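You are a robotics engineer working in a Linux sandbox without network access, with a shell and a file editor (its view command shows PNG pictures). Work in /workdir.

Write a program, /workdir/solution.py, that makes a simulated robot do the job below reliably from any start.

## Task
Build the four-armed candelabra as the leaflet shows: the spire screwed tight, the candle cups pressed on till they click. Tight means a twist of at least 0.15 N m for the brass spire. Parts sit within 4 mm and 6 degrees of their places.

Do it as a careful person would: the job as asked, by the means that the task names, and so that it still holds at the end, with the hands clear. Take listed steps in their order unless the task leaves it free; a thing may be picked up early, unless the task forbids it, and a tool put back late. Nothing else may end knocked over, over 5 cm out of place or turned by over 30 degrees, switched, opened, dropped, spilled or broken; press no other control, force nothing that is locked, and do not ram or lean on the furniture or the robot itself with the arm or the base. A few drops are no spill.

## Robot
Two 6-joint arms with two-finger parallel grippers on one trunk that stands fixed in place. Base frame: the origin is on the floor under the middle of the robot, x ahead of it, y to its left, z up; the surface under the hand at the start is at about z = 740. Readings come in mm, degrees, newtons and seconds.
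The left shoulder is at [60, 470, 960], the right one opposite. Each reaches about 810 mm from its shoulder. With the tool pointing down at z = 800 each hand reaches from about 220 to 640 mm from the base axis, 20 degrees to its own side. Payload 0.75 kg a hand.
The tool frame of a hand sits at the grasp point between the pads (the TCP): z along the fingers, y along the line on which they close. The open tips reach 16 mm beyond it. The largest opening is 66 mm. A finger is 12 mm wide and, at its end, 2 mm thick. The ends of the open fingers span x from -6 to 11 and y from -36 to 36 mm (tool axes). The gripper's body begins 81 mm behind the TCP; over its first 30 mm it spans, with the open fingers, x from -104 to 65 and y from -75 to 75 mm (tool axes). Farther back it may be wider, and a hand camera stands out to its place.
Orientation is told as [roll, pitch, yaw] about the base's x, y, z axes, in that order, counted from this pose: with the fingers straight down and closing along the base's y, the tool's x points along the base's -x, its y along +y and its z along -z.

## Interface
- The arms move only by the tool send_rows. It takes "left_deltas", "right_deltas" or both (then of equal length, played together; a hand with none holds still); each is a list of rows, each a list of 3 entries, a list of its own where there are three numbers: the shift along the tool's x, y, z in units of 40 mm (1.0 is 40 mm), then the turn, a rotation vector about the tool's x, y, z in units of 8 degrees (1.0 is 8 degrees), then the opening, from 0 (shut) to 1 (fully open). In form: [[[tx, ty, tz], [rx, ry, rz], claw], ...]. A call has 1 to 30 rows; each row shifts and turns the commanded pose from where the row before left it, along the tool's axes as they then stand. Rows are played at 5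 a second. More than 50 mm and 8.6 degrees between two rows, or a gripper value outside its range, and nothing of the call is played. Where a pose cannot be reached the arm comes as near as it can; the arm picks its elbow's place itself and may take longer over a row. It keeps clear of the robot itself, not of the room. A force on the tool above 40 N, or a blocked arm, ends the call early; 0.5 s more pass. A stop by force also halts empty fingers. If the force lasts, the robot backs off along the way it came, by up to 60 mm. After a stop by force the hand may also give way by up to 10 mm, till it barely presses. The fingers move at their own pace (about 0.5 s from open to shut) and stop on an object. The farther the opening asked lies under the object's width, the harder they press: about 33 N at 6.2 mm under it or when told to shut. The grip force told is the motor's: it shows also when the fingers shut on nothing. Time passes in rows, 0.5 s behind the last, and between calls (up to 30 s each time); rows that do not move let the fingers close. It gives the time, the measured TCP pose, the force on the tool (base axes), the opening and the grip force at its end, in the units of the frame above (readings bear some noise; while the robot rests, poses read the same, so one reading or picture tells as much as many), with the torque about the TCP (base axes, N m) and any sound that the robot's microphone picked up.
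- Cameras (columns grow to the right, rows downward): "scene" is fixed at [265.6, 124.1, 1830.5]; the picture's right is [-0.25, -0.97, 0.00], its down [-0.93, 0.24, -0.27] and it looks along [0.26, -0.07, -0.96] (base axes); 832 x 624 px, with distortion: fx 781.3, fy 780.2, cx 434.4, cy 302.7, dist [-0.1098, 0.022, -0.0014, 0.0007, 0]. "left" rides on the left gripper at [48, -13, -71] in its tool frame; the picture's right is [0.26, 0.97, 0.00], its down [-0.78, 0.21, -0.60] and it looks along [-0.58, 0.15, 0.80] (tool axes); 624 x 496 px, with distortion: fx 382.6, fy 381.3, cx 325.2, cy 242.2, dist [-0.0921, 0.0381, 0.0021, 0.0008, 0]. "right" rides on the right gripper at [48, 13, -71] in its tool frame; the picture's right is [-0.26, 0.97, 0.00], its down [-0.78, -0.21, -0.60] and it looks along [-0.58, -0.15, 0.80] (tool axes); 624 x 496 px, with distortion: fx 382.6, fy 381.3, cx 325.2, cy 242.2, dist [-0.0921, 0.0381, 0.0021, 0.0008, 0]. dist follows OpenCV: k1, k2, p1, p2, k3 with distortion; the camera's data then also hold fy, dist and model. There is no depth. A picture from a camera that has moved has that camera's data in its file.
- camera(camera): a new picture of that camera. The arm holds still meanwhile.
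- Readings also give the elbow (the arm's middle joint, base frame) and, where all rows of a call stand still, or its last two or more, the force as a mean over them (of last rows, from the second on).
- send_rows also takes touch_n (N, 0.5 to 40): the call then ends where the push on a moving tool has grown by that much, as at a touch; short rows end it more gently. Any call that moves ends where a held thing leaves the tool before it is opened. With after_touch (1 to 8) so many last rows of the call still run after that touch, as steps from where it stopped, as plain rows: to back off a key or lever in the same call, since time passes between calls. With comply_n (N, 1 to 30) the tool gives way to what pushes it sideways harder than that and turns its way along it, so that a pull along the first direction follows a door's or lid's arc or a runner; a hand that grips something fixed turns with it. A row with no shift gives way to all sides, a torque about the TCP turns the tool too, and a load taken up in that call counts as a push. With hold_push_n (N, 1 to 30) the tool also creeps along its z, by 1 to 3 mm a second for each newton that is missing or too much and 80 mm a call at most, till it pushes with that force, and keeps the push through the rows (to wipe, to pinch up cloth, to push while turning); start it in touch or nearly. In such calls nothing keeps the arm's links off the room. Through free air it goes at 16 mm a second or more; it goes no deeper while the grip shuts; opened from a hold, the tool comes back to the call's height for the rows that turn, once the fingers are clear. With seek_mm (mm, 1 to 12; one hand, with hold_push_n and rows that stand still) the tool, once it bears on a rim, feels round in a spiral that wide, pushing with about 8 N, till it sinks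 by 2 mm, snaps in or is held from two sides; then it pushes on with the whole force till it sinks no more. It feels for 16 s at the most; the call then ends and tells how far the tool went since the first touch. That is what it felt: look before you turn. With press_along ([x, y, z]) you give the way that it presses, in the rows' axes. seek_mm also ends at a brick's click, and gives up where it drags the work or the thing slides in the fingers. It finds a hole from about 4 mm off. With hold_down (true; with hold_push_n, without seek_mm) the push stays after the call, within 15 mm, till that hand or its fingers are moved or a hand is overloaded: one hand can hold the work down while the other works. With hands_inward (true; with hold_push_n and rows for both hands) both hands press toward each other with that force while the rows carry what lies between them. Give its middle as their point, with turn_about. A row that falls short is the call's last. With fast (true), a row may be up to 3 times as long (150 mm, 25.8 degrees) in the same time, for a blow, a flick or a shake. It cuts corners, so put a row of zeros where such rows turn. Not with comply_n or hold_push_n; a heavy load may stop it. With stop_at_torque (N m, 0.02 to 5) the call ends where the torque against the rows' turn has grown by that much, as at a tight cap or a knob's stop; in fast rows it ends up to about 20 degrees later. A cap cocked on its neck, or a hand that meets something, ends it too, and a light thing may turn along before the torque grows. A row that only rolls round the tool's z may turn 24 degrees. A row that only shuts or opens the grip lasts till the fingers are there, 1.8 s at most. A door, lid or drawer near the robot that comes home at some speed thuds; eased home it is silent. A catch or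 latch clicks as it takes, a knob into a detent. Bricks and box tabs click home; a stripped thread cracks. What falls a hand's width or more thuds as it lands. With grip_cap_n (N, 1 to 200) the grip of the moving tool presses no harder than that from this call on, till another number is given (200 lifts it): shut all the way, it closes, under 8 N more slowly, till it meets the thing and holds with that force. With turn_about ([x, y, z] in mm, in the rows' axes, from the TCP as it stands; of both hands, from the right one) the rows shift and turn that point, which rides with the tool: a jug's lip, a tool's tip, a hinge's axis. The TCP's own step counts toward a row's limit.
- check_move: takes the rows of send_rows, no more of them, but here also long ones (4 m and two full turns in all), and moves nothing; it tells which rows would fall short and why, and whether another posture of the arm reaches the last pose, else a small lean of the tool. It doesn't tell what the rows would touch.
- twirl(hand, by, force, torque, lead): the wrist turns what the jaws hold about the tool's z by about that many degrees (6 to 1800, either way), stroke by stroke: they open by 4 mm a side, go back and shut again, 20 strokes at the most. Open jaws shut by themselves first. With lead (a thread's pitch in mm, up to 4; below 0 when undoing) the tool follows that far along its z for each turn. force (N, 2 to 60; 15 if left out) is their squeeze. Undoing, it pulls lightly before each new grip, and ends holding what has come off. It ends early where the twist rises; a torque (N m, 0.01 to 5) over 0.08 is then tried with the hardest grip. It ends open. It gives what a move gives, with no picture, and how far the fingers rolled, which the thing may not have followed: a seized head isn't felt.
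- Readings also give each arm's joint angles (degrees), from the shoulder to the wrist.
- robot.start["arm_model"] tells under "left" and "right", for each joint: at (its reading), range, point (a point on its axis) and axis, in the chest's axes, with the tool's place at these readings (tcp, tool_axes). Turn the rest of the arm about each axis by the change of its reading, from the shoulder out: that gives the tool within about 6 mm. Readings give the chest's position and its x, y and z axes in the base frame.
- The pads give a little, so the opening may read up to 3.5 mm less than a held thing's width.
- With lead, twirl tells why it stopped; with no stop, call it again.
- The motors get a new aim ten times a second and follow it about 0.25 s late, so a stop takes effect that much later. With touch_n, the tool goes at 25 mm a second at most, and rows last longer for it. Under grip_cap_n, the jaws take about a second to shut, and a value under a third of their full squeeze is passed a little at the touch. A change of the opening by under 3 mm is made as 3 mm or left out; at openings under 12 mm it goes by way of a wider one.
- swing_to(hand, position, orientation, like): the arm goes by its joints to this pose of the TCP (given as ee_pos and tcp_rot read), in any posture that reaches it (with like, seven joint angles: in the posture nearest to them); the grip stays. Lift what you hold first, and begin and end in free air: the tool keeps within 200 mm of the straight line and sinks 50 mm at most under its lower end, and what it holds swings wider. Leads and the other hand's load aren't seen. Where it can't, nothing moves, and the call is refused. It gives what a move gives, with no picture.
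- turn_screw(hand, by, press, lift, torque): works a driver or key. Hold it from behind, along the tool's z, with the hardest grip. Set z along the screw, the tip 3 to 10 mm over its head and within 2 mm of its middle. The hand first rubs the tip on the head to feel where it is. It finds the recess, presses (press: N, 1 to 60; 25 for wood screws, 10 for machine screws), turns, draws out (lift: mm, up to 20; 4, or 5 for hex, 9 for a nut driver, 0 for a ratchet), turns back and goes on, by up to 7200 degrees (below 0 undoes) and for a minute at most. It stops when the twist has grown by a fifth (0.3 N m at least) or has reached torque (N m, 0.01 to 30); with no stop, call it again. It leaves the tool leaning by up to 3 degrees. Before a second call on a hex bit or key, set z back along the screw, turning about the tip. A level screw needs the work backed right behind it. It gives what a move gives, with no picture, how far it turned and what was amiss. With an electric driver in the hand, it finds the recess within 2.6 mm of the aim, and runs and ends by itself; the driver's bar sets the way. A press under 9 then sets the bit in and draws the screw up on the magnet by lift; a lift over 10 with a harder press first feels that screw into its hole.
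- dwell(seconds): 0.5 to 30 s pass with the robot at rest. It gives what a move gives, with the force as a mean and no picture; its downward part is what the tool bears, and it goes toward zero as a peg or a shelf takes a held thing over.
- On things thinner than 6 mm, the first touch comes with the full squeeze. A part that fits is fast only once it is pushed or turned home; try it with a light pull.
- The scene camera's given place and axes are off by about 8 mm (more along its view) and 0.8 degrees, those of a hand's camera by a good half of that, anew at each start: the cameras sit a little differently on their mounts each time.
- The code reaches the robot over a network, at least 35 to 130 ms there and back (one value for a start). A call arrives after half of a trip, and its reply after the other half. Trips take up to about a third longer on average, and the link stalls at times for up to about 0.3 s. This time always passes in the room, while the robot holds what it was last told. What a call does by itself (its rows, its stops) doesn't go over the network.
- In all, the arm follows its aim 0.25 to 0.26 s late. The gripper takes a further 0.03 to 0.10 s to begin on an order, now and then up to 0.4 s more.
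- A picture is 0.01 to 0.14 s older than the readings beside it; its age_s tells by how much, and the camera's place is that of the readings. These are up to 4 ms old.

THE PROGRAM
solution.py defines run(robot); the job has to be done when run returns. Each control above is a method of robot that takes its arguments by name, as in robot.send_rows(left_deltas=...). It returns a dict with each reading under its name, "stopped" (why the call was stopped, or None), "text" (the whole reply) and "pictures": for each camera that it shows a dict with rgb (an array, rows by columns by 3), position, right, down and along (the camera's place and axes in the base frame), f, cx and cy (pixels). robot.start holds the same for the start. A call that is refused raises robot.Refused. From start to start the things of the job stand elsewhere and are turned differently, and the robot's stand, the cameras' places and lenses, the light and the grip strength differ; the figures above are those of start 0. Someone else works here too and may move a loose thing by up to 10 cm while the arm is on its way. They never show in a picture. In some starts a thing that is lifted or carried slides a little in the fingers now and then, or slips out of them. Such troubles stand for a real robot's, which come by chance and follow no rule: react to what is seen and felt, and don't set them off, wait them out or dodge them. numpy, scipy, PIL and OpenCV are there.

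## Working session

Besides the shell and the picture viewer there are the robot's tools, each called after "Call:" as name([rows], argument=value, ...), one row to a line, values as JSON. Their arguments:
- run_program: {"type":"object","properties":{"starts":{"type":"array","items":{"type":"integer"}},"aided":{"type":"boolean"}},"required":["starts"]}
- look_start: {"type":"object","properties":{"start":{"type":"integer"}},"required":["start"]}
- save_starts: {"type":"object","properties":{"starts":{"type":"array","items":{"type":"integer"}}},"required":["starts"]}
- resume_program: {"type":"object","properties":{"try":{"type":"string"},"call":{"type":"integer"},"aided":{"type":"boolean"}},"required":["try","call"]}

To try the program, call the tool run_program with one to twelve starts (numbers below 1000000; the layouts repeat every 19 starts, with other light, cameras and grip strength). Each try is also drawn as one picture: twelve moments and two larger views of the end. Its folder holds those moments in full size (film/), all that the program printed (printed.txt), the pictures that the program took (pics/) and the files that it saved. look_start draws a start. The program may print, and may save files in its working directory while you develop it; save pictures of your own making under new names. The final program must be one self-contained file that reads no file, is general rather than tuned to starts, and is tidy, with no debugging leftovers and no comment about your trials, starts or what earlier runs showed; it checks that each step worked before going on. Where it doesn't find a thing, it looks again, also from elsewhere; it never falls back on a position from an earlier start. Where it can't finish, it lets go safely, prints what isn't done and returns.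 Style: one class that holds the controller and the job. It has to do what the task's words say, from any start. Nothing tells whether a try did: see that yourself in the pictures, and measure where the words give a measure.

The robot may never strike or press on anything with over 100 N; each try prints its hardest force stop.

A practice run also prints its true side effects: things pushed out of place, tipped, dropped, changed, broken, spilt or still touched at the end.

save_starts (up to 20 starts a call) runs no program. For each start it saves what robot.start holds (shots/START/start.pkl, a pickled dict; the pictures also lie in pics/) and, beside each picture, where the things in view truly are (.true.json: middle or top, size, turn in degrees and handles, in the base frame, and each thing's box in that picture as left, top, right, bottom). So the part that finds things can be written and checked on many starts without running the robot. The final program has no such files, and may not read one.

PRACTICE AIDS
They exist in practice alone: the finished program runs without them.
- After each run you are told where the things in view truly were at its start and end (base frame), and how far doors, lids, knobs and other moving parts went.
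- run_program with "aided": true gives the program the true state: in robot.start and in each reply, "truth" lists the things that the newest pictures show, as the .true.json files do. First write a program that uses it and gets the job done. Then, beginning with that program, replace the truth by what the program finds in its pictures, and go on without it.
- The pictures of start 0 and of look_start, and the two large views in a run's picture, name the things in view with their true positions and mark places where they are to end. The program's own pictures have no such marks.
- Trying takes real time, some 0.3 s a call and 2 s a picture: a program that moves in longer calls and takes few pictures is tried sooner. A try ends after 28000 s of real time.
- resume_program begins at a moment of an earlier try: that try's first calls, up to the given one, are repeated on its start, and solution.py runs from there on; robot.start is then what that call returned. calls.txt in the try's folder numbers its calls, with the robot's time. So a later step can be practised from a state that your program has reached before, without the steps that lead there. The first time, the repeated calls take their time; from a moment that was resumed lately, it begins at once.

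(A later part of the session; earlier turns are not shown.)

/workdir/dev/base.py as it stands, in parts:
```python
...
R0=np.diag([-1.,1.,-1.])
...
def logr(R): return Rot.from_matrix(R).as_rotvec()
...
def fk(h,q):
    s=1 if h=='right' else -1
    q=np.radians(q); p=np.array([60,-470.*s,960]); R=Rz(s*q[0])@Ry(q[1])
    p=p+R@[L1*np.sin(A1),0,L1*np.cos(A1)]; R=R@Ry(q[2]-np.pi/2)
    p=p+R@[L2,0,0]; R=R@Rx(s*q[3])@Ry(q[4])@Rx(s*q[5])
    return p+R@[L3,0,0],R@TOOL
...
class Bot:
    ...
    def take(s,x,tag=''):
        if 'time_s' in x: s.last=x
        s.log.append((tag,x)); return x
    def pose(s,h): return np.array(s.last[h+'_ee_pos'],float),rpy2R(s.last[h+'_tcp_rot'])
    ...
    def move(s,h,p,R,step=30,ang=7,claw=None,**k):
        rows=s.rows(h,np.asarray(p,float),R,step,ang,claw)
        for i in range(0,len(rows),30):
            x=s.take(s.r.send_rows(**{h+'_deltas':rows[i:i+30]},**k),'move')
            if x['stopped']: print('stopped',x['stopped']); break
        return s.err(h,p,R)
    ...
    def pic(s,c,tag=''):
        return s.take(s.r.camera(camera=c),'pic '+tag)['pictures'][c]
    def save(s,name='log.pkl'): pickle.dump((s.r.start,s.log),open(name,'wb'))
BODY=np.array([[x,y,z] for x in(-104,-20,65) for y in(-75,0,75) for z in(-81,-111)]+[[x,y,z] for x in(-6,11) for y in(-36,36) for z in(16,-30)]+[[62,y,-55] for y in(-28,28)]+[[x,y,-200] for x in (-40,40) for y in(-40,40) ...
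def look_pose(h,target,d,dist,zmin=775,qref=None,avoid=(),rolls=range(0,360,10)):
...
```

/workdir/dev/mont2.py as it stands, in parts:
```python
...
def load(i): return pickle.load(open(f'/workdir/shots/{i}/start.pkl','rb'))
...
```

View /workdir/view/a.png

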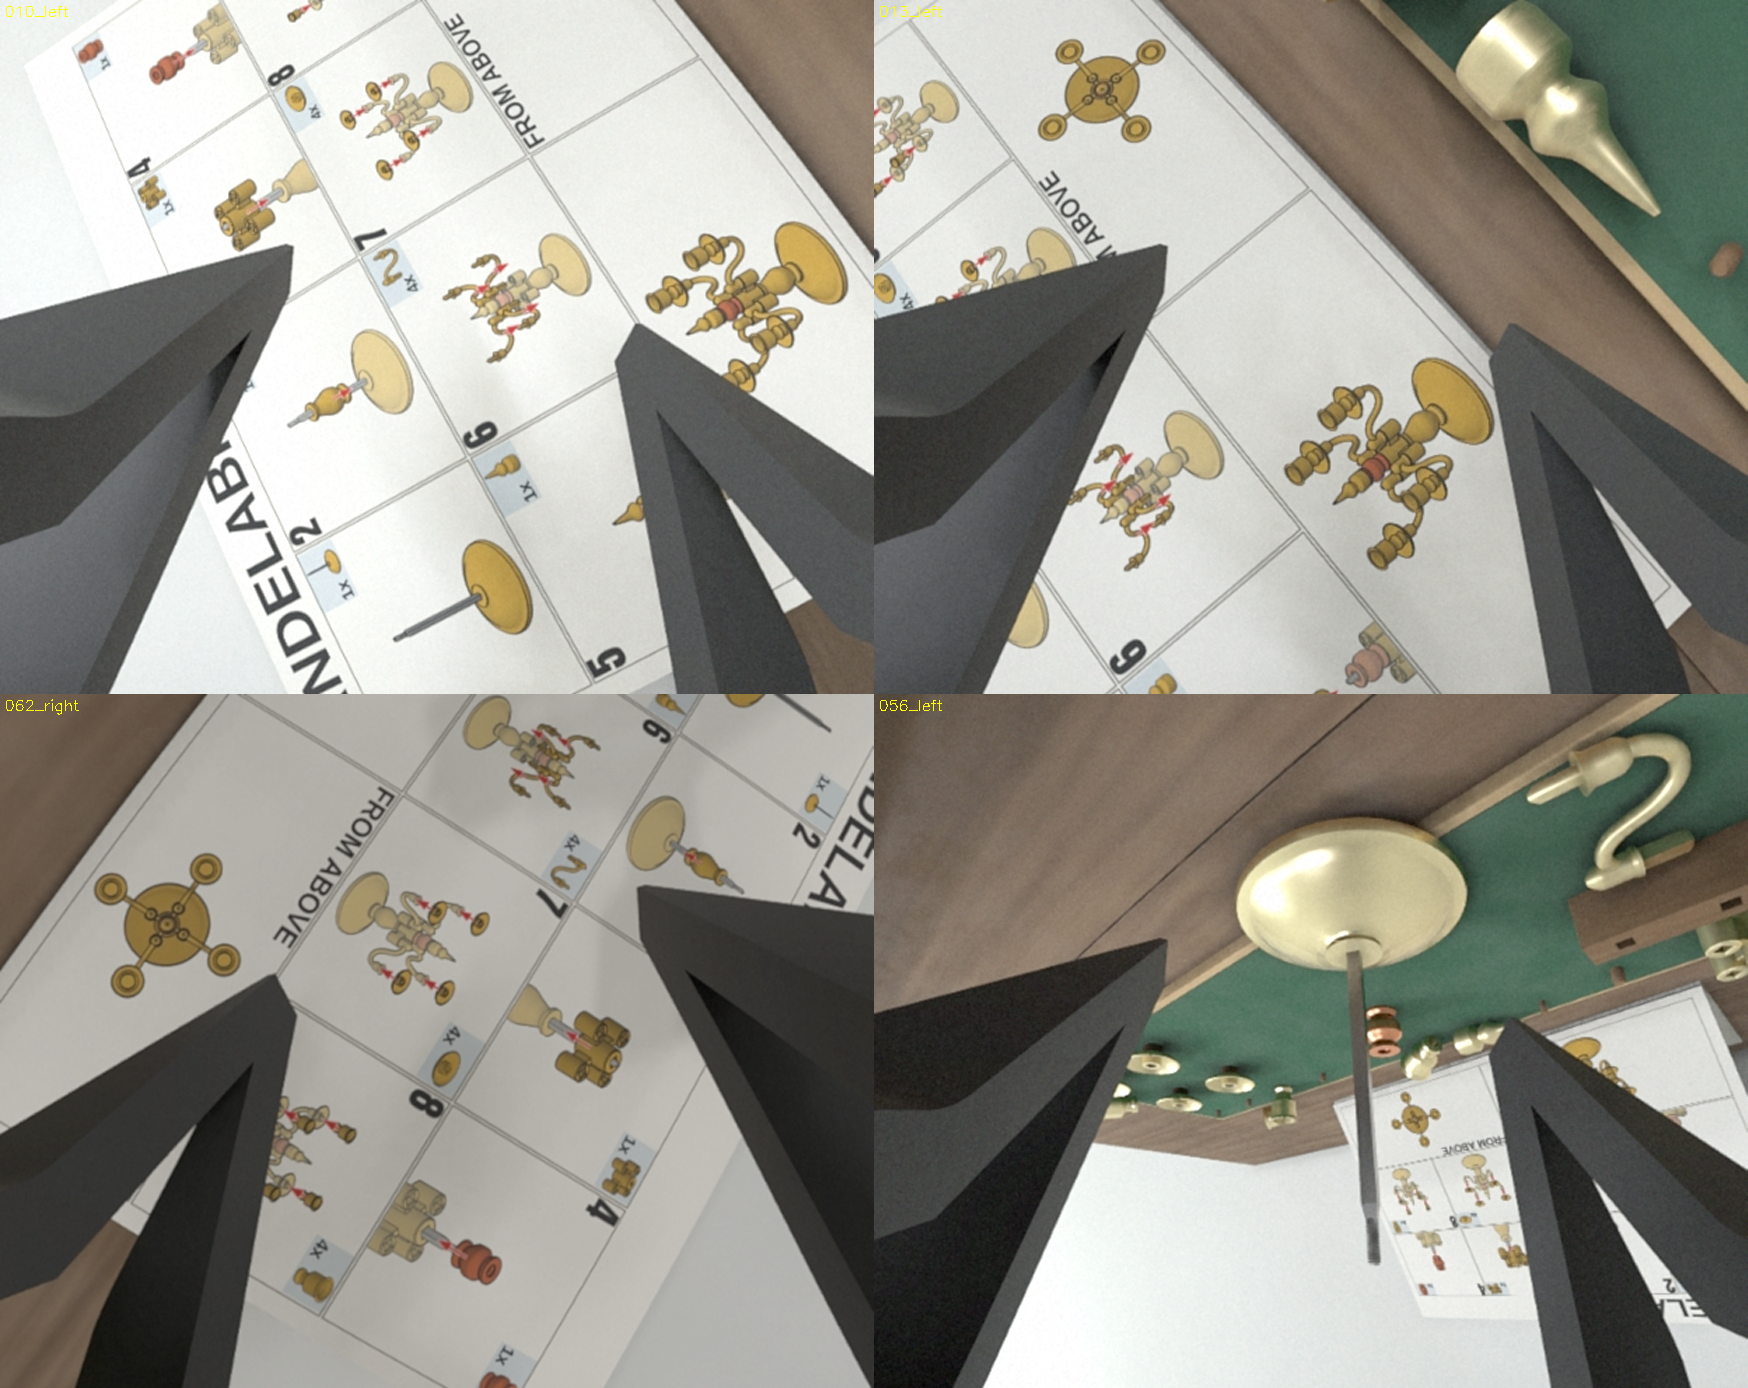

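View /workdir/view/b.png

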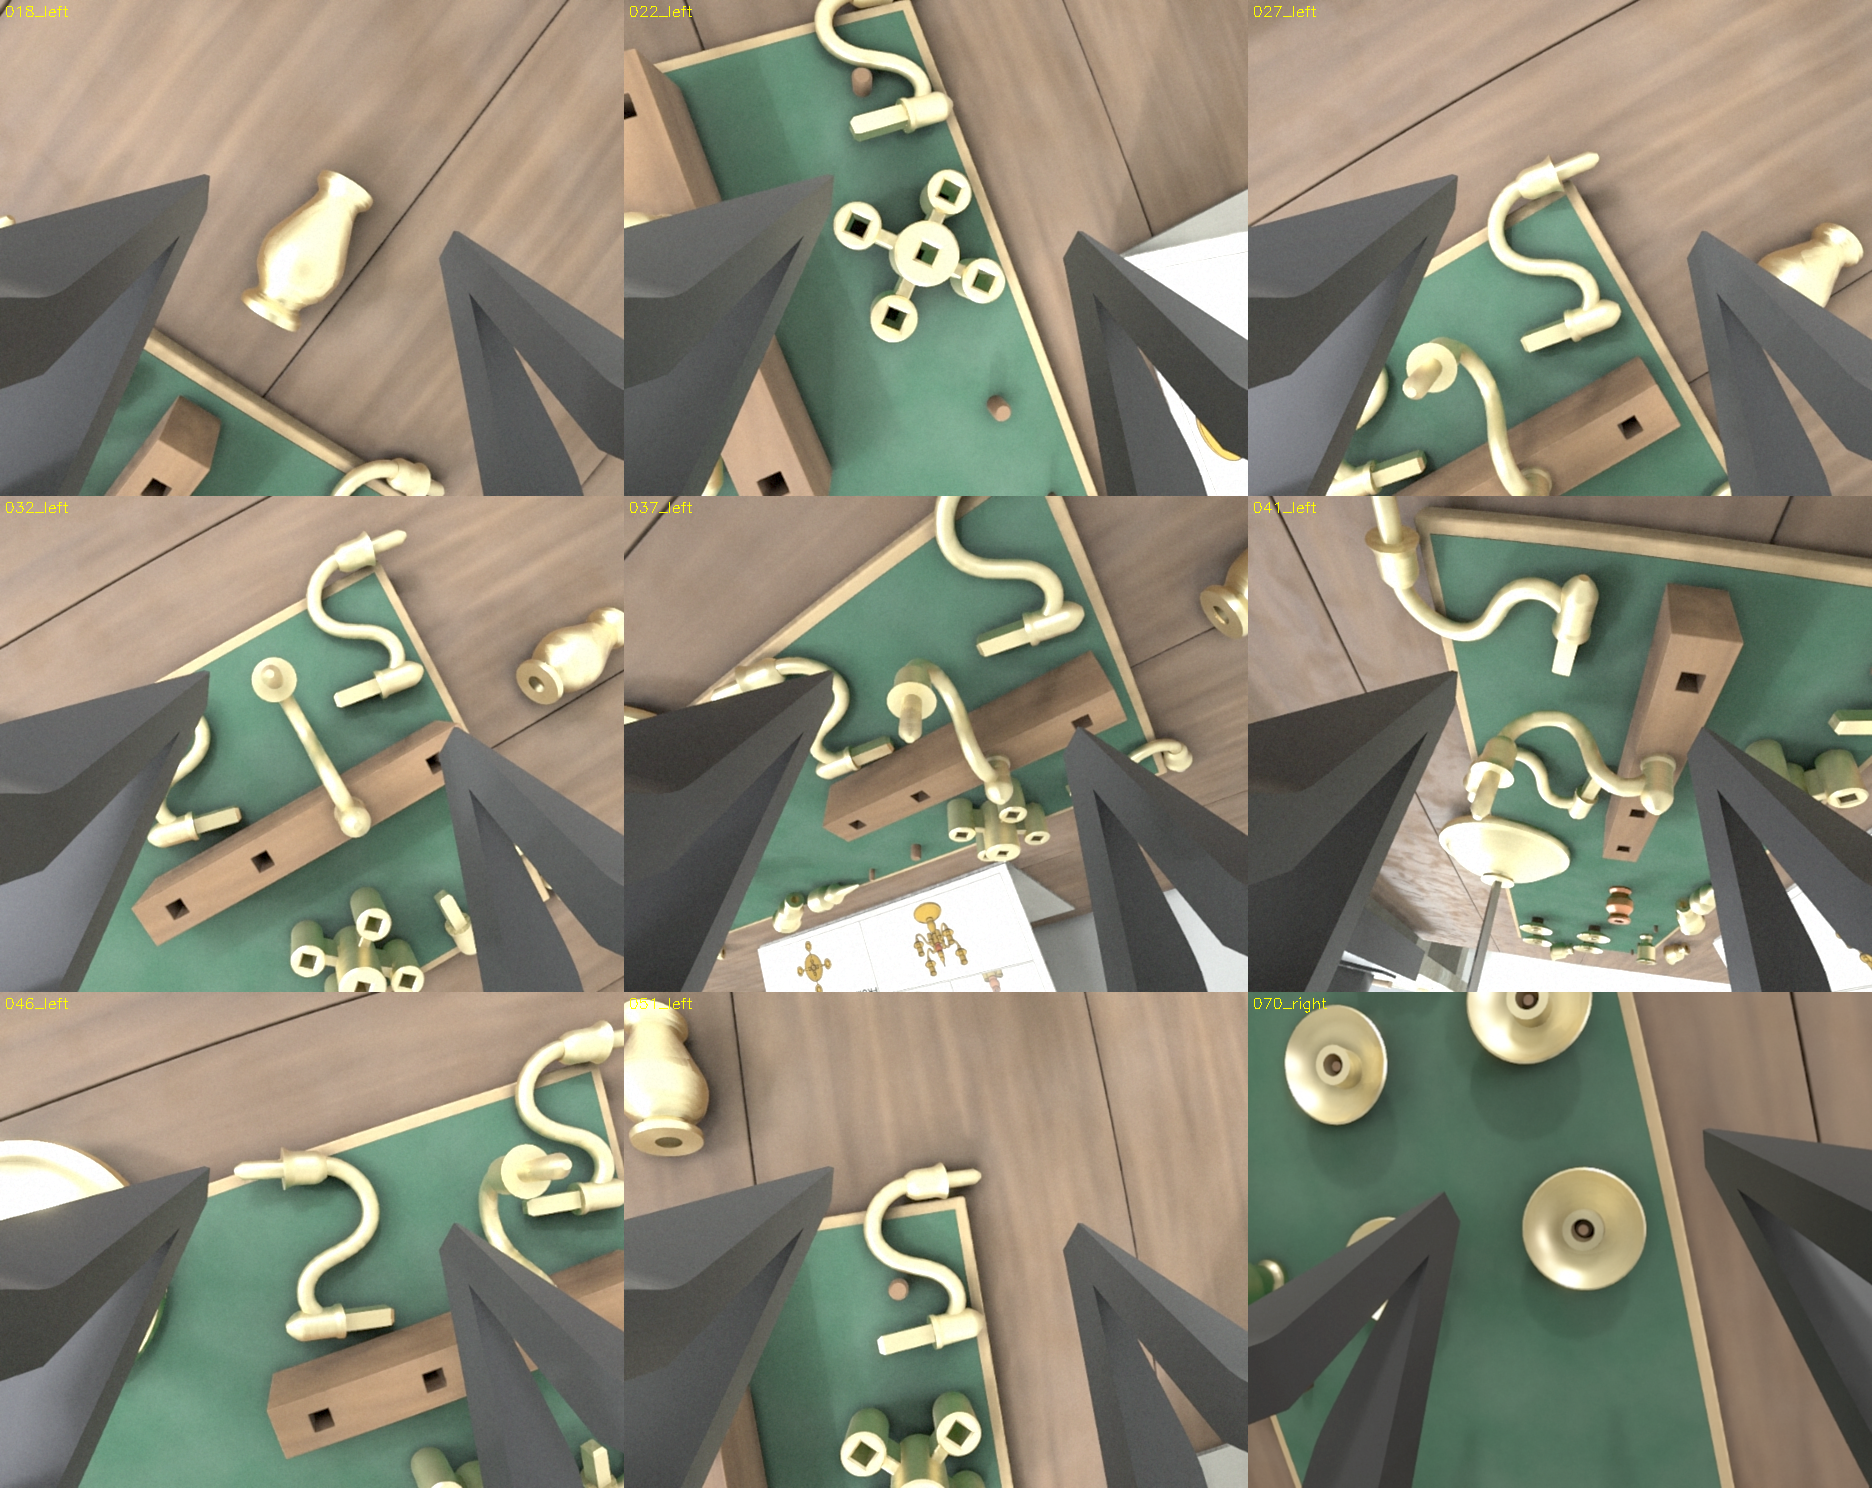

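```bash
cd /workdir; cat > solution.py <<'E'
import sys,os,time
sys.path.insert(0,'/workdir/dev')
from base import *
def run(robot):
    b=Bot(robot); rng=np.random.default_rng(1); D=[]
    cmd={}
    def swing(h,q):
        p,R=fk(h,q); b.swing(h,p,R,q); cmd[h]=(p,R)
    def go(h,qs):
        rows=[]; p0,Ra=cmd[h]
        for q in qs:
            p,R=fk(h,q); w=np.degrees(logr(Ra.T@R))
            rows.append([list(Ra.T@(p-p0)/40),list(w/8),1]); p0,Ra=p,R
        cmd[h]=(p0,Ra)
        x=b.take(robot.send_rows(**{h+'_deltas':rows}))
        if x['stopped']: print(x['stopped'])
    def rec(h,q,tag): D.append((h,tag,np.array(q),b.q(h),b.pose(h),b.last[h+'_wrist_force'],b.last[h+'_ft_torque'],b.last['time_s']))
    b.swing('right',[250,-400,1050],R0)
    h='left'
    for q0 in ([40,35,60,0,85,20],[50,0,110,50,-40,20]):
        q0=np.array(q0,float); q=q0.copy(); print(fk(h,q)); swing(h,q); rec(h,q,'swing')
        for i in range(45):
            q=q+rng.normal(size=6)*rng.choice([.15,.4,1.])-(q-q0)*.1
            go(h,[q]); rec(h,q,'step')
        for i in range(3): go(h,[q]); rec(h,q,'still')
        for i in range(8):
            q=q+rng.normal(size=6)*.7
            go(h,[q+(-1)**k*a*np.array([.8,1,1,1,1,1]) for k,a in enumerate(np.repeat(np.linspace(1.2,0,12),1))]); rec(h,q,'dither')
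    pickle.dump(D,open('servo.pkl','wb'))
    swing(h,[20,0,90,0,90,0])
    for h in('left','right'):
        s=1 if h=='left' else -1
        n=0
        while n<34:
            tg=np.array([rng.uniform(600,760),rng.uniform(-150,100),0]); tg[2]=750+max(0,tg[0]-690)*1.5
            c=np.array([rng.uniform(280,600),s*rng.uniform(-60,380),rng.uniform(880,1150)])
            d=tg-c
            if not 200<np.linalg.norm(d)<520: continue
            g=look_pose(h,tg,d,np.linalg.norm(d),zmin=850,avoid=[(424,62,975,90)],rolls=[rng.uniform(0,360)])
            if not g: continue
            p,R,q=g
            if p[2]<975 and np.hypot(p[0]-424,p[1]-62)<200: continue
            if abs(q[3])>130 or abs(q[5])>150: continue
            q0=b.q(h)
            P=[fk(h,q0+(q-q0)*t) for t in np.linspace(0,1,20)]
            B=np.concatenate([a+BODY@r.T for a,r in P])
            if B[:,2].min()<840 or ((np.hypot(B[:,0]-424,B[:,1]-62)<80)&(B[:,2]<965)).any() or ((B[:,0]>660+(B[:,2]-740)*0.3)&(B[:,2]<1030)).any(): continue
            try: swing(h,q)
            except robot.Refused as e: print(e); continue
            go(h,[q]); b.pic(h,'cal'); n+=1
            if n%8==0:
                for dq in (2,-2):
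                    go(h,[q+dq,q+dq,q,q]); b.pic(h,'back')
        p,R=b.pose(h); b.move(h,p+[-30,0,60],R)
        swing(h,[0,-20,90,0,90,0])
    b.pic('scene')
    b.save()
E
```

```text
(no output)
```

Call:
run_program(starts=[6], aided=true)

```text
start 6: the program crashed; ended at 102 s after 108 calls; force stops 0; side effects: none; picture: runs/005_start6/film.png
truly, at the start (base frame, mm): candelabra foot middle [424.0, 62.0, 845.0], turned 154.0 degrees; baluster stem middle [515.0, 433.0, 758.0], turned 178.0 degrees; four-way hub middle [606.0, 231.0, 772.0], turned -45.0 degrees; copper knop middle [546.0, -13.0, 769.0], turned 136.0 degrees; scroll arm middle [439.0, 333.0, 760.0], turned 172.0 degrees; drip pan middle [451.0, -194.0, 765.0], turned -90.0 degrees; scroll arm middle [483.0, 271.0, 794.0], turned -180.0 degrees; drip pan middle [451.0, -284.0, 765.0], turned -90.0 degrees; scroll arm middle [454.0, 193.0, 760.0], turned 165.0 degrees; drip pan middle [536.0, -194.0, 765.0], turned -90.0 degrees; scroll arm middle [630.0, 330.0, 756.0], turned 93.0 degrees; drip pan middle [536.0, -284.0, 765.0], turned -90.0 degrees; brass spire middle [627.0, 39.0, 763.0], turned 166.0 degrees; candle cup middle [624.0, -26.0, 765.0], turned 53.0 degrees; candle cup middle [616.0, -204.0, 771.0], turned -90.0 degrees; candle cup middle [687.0, -287.0, 753.0], turned -31.0 degrees
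truly, at the end (base frame, mm): candelabra foot middle [424.0, 62.0, 845.0], turned 154.0 degrees; baluster stem middle [515.0, 433.0, 758.0], turned 178.0 degrees; four-way hub middle [606.0, 231.0, 772.0], turned -45.0 degrees; copper knop middle [546.0, -13.0, 769.0], turned 136.0 degrees; scroll arm middle [439.0, 333.0, 760.0], turned 172.0 degrees; drip pan middle [451.0, -194.0, 765.0], turned -90.0 degrees; scroll arm middle [483.0, 271.0, 794.0], turned -180.0 degrees; drip pan middle [451.0, -284.0, 765.0], turned -90.0 degrees; scroll arm middle [454.0, 193.0, 760.0], turned 165.0 degrees; drip pan middle [536.0, -194.0, 765.0], turned -90.0 degrees; scroll arm middle [630.0, 330.0, 756.0], turned 93.0 degrees; drip pan middle [536.0, -284.0, 765.0], turned -90.0 degrees; brass spire middle [627.0, 39.0, 763.0], turned 166.0 degrees; candle cup middle [624.0, -26.0, 765.0], turned 53.0 degrees; candle cup middle [616.0, -204.0, 771.0], turned -90.0 degrees; candle cup middle [687.0, -287.0, 753.0], turned -31.0 degrees
(array([458.10064239, 135.9538978 , 945.69506501]), array([[-9.39692621e-01,  3.42020143e-01,  1.05599102e-18],
       [ 3.42020143e-01,  9.39692621e-01, -3.86883501e-17],
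       [-4.53296002e-17, -1.64986252e-17, -1.00000000e+00]]))
(array([ 465.35748066,  139.89284143, 1182.55217046]), array([[-0.27011609,  0.24647069,  0.93074674],
       [-0.87798775,  0.33371771, -0.34317633],
       [-0.39518958, -0.90988169,  0.12625572]]))
Traceback (most recent call last):
  File "solution.py", line 28, in run
    go(h,[q+(-1)**k*a*np.array([.8,1,1,1,1,1]) for k,a in enumerate(np.repeat(np.linspace(1.2,0,12),1))]); rec(h,q,'dither')
    ~~^^^^^^^^^^^^^^^^^^^^^^^^^^^^^^^^^^^^^^^^^^^^^^^^^^^^^^^^^^^^^^^^^^^^^^^^^^^^^^^^^^^^^^^^^^^^^^^^^^^
  File "solution.py", line 15, in go
    x=b.take(robot.send_rows(**{h+'_deltas':rows}))
             ~~~~~~~~~~~~~~~^^^^^^^^^^^^^^^^^^^^^^
Refused: row 2 steps farther than a row can; nothing moved
```

```bash
cd /workdir; python3 - <<'E'
s=open('solution.py').read()
s=s.replace("np.array([.8,1,1,1,1,1]) for k,a in enumerate(np.repeat(np.linspace(1.2,0,12),1))","np.array([.8,1,-1,1,1,1]) for k,a in enumerate(np.linspace(1.1,0,12))")
s=s.replace("go(h,[q+dq,q+dq,q,q])","dq=dq*np.array([.6,.6,-.6,1,1,1]); go(h,[q+dq,q+2*dq,q+2*dq,q+dq,q,q])")
s=s.replace("def run(robot):\n    b=Bot(robot);","def run(robot):\n    b=Bot(robot)\n    try: work(robot,b)\n    finally: b.save()\ndef work(robot,b):\n    pass;")
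open('solution.py','w').write(s)
E
```

```text
(no output)
```

Call:
run_program(starts=[6])

```text
start 6: the program ran to its end; ended at 378 s after 357 calls; force stops 0; side effects: none; picture: runs/006_start6/film.png
truly, at the start (base frame, mm): candelabra foot middle [424.0, 62.0, 845.0], turned 154.0 degrees; baluster stem middle [515.0, 433.0, 758.0], turned 178.0 degrees; four-way hub middle [606.0, 231.0, 772.0], turned -45.0 degrees; copper knop middle [546.0, -13.0, 769.0], turned 136.0 degrees; scroll arm middle [439.0, 333.0, 760.0], turned 172.0 degrees; drip pan middle [451.0, -194.0, 765.0], turned -90.0 degrees; scroll arm middle [483.0, 271.0, 794.0], turned -180.0 degrees; drip pan middle [451.0, -284.0, 765.0], turned -90.0 degrees; scroll arm middle [454.0, 193.0, 760.0], turned 165.0 degrees; drip pan middle [536.0, -194.0, 765.0], turned -90.0 degrees; scroll arm middle [630.0, 330.0, 756.0], turned 93.0 degrees; drip pan middle [536.0, -284.0, 765.0], turned -90.0 degrees; brass spire middle [627.0, 39.0, 763.0], turned 166.0 degrees; candle cup middle [624.0, -26.0, 765.0], turned 53.0 degrees; candle cup middle [616.0, -204.0, 771.0], turned -90.0 degrees; candle cup middle [687.0, -287.0, 753.0], turned -31.0 degrees
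truly, at the end (base frame, mm): candelabra foot middle [424.0, 62.0, 845.0], turned 154.0 degrees; baluster stem middle [515.0, 433.0, 758.0], turned 178.0 degrees; four-way hub middle [606.0, 231.0, 772.0], turned -45.0 degrees; copper knop middle [546.0, -13.0, 769.0], turned 136.0 degrees; scroll arm middle [439.0, 333.0, 760.0], turned 172.0 degrees; drip pan middle [451.0, -194.0, 765.0], turned -90.0 degrees; scroll arm middle [483.0, 271.0, 794.0], turned -180.0 degrees; drip pan middle [451.0, -284.0, 765.0], turned -90.0 degrees; scroll arm middle [454.0, 193.0, 760.0], turned 165.0 degrees; drip pan middle [536.0, -194.0, 765.0], turned -90.0 degrees; scroll arm middle [630.0, 330.0, 756.0], turned 93.0 degrees; drip pan middle [536.0, -284.0, 765.0], turned -90.0 degrees; brass spire middle [627.0, 39.0, 763.0], turned 166.0 degrees; candle cup middle [624.0, -26.0, 765.0], turned 53.0 degrees; candle cup middle [616.0, -204.0, 771.0], turned -90.0 degrees; candle cup middle [687.0, -287.0, 753.0], turned -31.0 degrees
(array([458.10064239, 135.9538978 , 945.69506501]), array([[-9.39692621e-01,  3.42020143e-01,  1.05599102e-18],
       [ 3.42020143e-01,  9.39692621e-01, -3.86883501e-17],
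       [-4.53296002e-17, -1.64986252e-17, -1.00000000e+00]]))
(array([ 465.35748066,  139.89284143, 1182.55217046]), array([[-0.27011609,  0.24647069,  0.93074674],
       [-0.87798775,  0.33371771, -0.34317633],
       [-0.39518958, -0.90988169,  0.12625572]]))
```

```bash
cd /workdir; python3 - <<'E'
import pickle,numpy as np,glob
np.set_printoptions(precision=2,suppress=True,linewidth=200)
D=pickle.load(open(sorted(glob.glob('runs/*/servo.pkl'))[-1],'rb'))
pq=None;pm=None
for i,(h,tag,q,m,pose,f,t,ts) in enumerate(D):
    if i<16 or tag!='step' or 57<i<70: print(tag[:3], (q-pq) if pq is not None else '', (m-q), f)
    pq=q
E
```

```text
swi  [0.1 0.3 1.4 0.  0.  0.4] [-10.8, 8.5, -1.3]
ste [ 0.05  0.12  0.05 -0.2   0.14  0.07] [ 0.05  0.38  1.15  0.1  -0.24  0.23] [-9.6, 7.6, -1.3]
ste [ 0.58  0.35  0.29  0.05  0.53 -0.74] [-0.13  0.42  0.86 -0.05 -0.07  0.28] [-7.7, 7.1, -0.3]
ste [-0.13 -0.24  0.21  0.03 -0.18 -0.25] [ 0.    0.76  0.66  0.02 -0.09  0.42] [2.5, -1.5, 0.7]
ste [-0.05 -0.06  0.14  0.16 -0.46 -0.19] [ 0.05  0.83  0.52 -0.15  0.17  0.51] [-0.4, 0.3, 0.9]
ste [-0.12 -0.19  0.02  0.08  0.84 -0.33] [ 0.16  1.02  0.5  -0.03  0.13  0.45] [-3.9, 3.1, -0.8]
ste [ 2.01  0.65  0.59 -0.53 -1.74  0.31] [-0.25  0.57  0.21  0.4   0.16 -0.07] [-1.3, 0.3, 3.1]
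ste [-0.13 -1.29 -0.81 -0.03 -0.86  0.02] [-0.02  1.86  0.72  0.03  0.42 -0.08] [-1.5, 2.0, -4.5]
ste [-0.21 -0.14  0.19  0.4   0.3  -0.22] [ 0.19  1.99  0.53 -0.17  0.22  0.13] [1.2, -1.2, -3.6]
ste [-0.09  0.    0.06 -0.16  0.28  0.13] [ 0.28  1.99  0.46 -0.01 -0.06 -0.1 ] [7.9, -8.2, -0.6]
ste [-0.32  0.1   0.04 -0.37 -0.33  0.2 ] [ 0.3   1.89  0.43  0.06  0.17 -0.3 ] [6.6, -5.7, -0.5]
ste [-0.35  0.16  0.23 -0.6   0.25  0.59] [ 0.24  1.73  0.2   0.07  0.02 -0.19] [3.8, -3.6, -2.0]
ste [-0.94  0.8   0.15  1.01 -0.22 -1.44] [ 0.38  0.92  0.25 -0.25 -0.06  0.25] [4.2, -4.5, 2.5]
ste [-0.05 -0.09  0.    0.04 -0.1   0.01] [ 0.33  1.02  0.35 -0.19  0.14  0.15] [-2.2, 0.4, -0.2]
ste [ 0.07 -0.11 -0.12  0.08  0.22  0.32] [ 0.25  1.13  0.46 -0.27  0.02 -0.17] [0.0, -0.7, -0.7]
ste [ 0.22 -0.1  -0.36  1.06 -2.12  0.01] [ 0.03  1.23  0.83 -0.23  0.24 -0.18] [-1.6, 0.9, -1.2]
sti [0. 0. 0. 0. 0. 0.] [-0.32  1.58  0.88  0.14  0.13 -0.49] [0.3, 1.2, -2.1]
sti [0. 0. 0. 0. 0. 0.] [-0.32  1.58  0.88  0.14  0.03 -0.49] [1.2, 0.5, -1.9]
sti [0. 0. 0. 0. 0. 0.] [-0.32  1.58  0.88  0.04  0.03 -0.49] [0.9, 0.7, -1.1]
dit [ 0.55  0.09  0.18 -0.55  0.47  1.25] [ 0.13  1.38  0.6  -0.01 -0.04 -0.14] [2.8, -1.1, -1.3]
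dit [-0.22 -0.41 -0.11 -0.34 -0.49  0.1 ] [ 0.05  1.7   0.61 -0.08  0.06 -0.14] [5.7, -4.5, -0.9]
dit [-0.2   1.01  0.    0.23  0.67 -0.21] [ 0.15  0.99  0.51 -0.    0.09  0.07] [0.5, 0.4, 1.4]
dit [ 1.01 -0.44 -0.57 -0.26 -0.08 -0.98] [ 0.05  1.43  0.78 -0.05 -0.13 -0.14] [-0.4, -0.6, -1.6]
dit [-0.02 -1.17  0.97 -0.06 -0.45 -0.64] [ 0.07  1.7   0.6  -0.09  0.12 -0.11] [2.6, -1.7, -1.3]
dit [-0.27 -0.16 -0.73 -0.64 -0.13 -0.36] [ 0.14  1.75  0.43  0.05  0.05 -0.24] [5.8, -4.7, 0.2]
dit [ 0.66  0.8   0.01  0.33 -0.93  0.45] [-0.02  0.96  0.72  0.12 -0.12  0.01] [-1.8, 1.2, -0.7]
dit [-0.02  0.34  1.12 -1.6   0.18 -0.77] [ 0.1   1.12  0.6   0.02  0.1  -0.02] [-1.7, 1.6, -0.9]
swi [   9.2   -34.38   52.3    53.62 -122.5     1.78] [-0.3  1.4  0.2  0.1  0.6 -0.2] [7.1, -5.9, -0.2]
ste [ 0.59 -1.31 -0.5   0.2   0.61  0.07] [-0.29  1.51  0.7   0.4   0.09 -0.27] [2.6, -3.8, -2.5]
ste [-0.18  0.05  0.18 -0.02 -0.31  0.12] [-0.11  1.37  0.51 -0.08  0.4   0.21] [5.7, -5.9, 0.7]
ste [ 0.09  0.08  0.16 -0.18  0.06 -0.09] [-0.2   1.29  0.36  0.1   0.24  0.3 ] [5.5, -5.7, -0.9]
ste [ 0.62  1.12 -0.72 -0.05  0.    1.18] [-0.33  0.26  1.08 -0.25  0.14  0.52] [-3.3, 3.6, -1.2]
ste [-0.3   0.08  0.2   0.32 -0.29 -0.21] [-0.03  0.39  0.88  0.02  0.23  0.43] [-3.1, 4.7, 0.7]
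ste [ 0.45 -0.54 -0.41  0.18  0.4  -0.37] [-0.28  0.93  1.09  0.54  0.23  0.  ] [-1.4, 2.3, -3.0]
ste [-0.08  0.66  0.11  0.35 -0.41 -0.14] [-0.2   0.37  0.98 -0.21  0.44  0.15] [-2.9, 4.8, -1.1]
ste [-0.16  0.44  0.33 -0.38  0.27  0.25] [-0.04  0.33  0.65  0.28  0.07 -0.11] [-1.3, 2.7, 0.3]
ste [-0.14 -0.09 -0.19 -0.01  0.   -0.21] [ 0.1   0.42  0.74  0.49  0.37 -0.2 ] [-3.1, 3.7, -1.9]
ste [ 0.65 -1.42 -0.47 -0.52  1.95 -1.66] [-0.35  1.34  1.11  0.31  0.21  0.26] [1.2, -0.9, -4.3]
ste [-0.01  0.15  0.31 -0.14 -0.57  0.22] [-0.24  1.09  0.8   0.35  0.08  0.04] [0.0, 1.6, -3.0]
ste [-0.33  0.03 -0.08  0.18 -0.04 -0.02] [ 0.1   1.06  0.88 -0.44  0.23  0.57] [-0.8, -1.8, -1.3]
sti [0. 0. 0. 0. 0. 0.] [-0.2   0.63  0.77  0.72  0.18 -0.37] [-2.3, 2.6, -1.3]
sti [0. 0. 0. 0. 0. 0.] [-0.2   0.63  0.67  0.72  0.18 -0.37] [-3.0, 3.2, -1.3]
sti [0. 0. 0. 0. 0. 0.] [-0.2   0.63  0.67  0.72  0.18 -0.37] [-2.6, 2.9, -1.5]
dit [-0.32  0.67 -0.64 -0.33 -0.25  0.46] [ 0.02  0.86  0.51 -0.15  0.33  0.37] [-2.2, 0.1, -0.5]
dit [ 0.1   0.28  0.42  0.02  0.78 -0.51] [ 0.02  0.98  0.39  0.23  0.55 -0.22] [1.1, -3.4, 0.5]
dit [-1.01 -1.24 -1.13 -0.39  0.72  0.12] [ 0.03  1.02  0.63 -0.18  0.43  0.26] [0.6, -2.3, -1.4]
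dit [-0.42 -0.75 -0.37 -0.28 -0.4  -1.  ] [ 0.05  1.07  0.5   0.7   0.53 -0.54] [0.6, -2.2, 0.0]
dit [-0.33  0.71 -1.52 -0.17 -1.48  0.13] [-0.02  0.76  0.72  0.47  0.41 -0.17] [-2.2, 1.3, -1.1]
dit [-0.52 -1.46  0.07  1.27  0.08  0.81] [ 0.1   0.92  0.35  0.7   0.44 -0.38] [0.1, -1.6, -0.7]
dit [-0.05 -1.51  0.34 -0.29 -1.02  0.55] [ 0.05  1.03  0.31  0.59  0.26 -0.33] [1.3, -2.4, 0.8]
dit [ 0.2  -0.37  0.61 -0.61  0.45 -0.66] [-0.05  1.    0.5   0.4   0.41 -0.17] [0.8, -1.3, -1.0]
```

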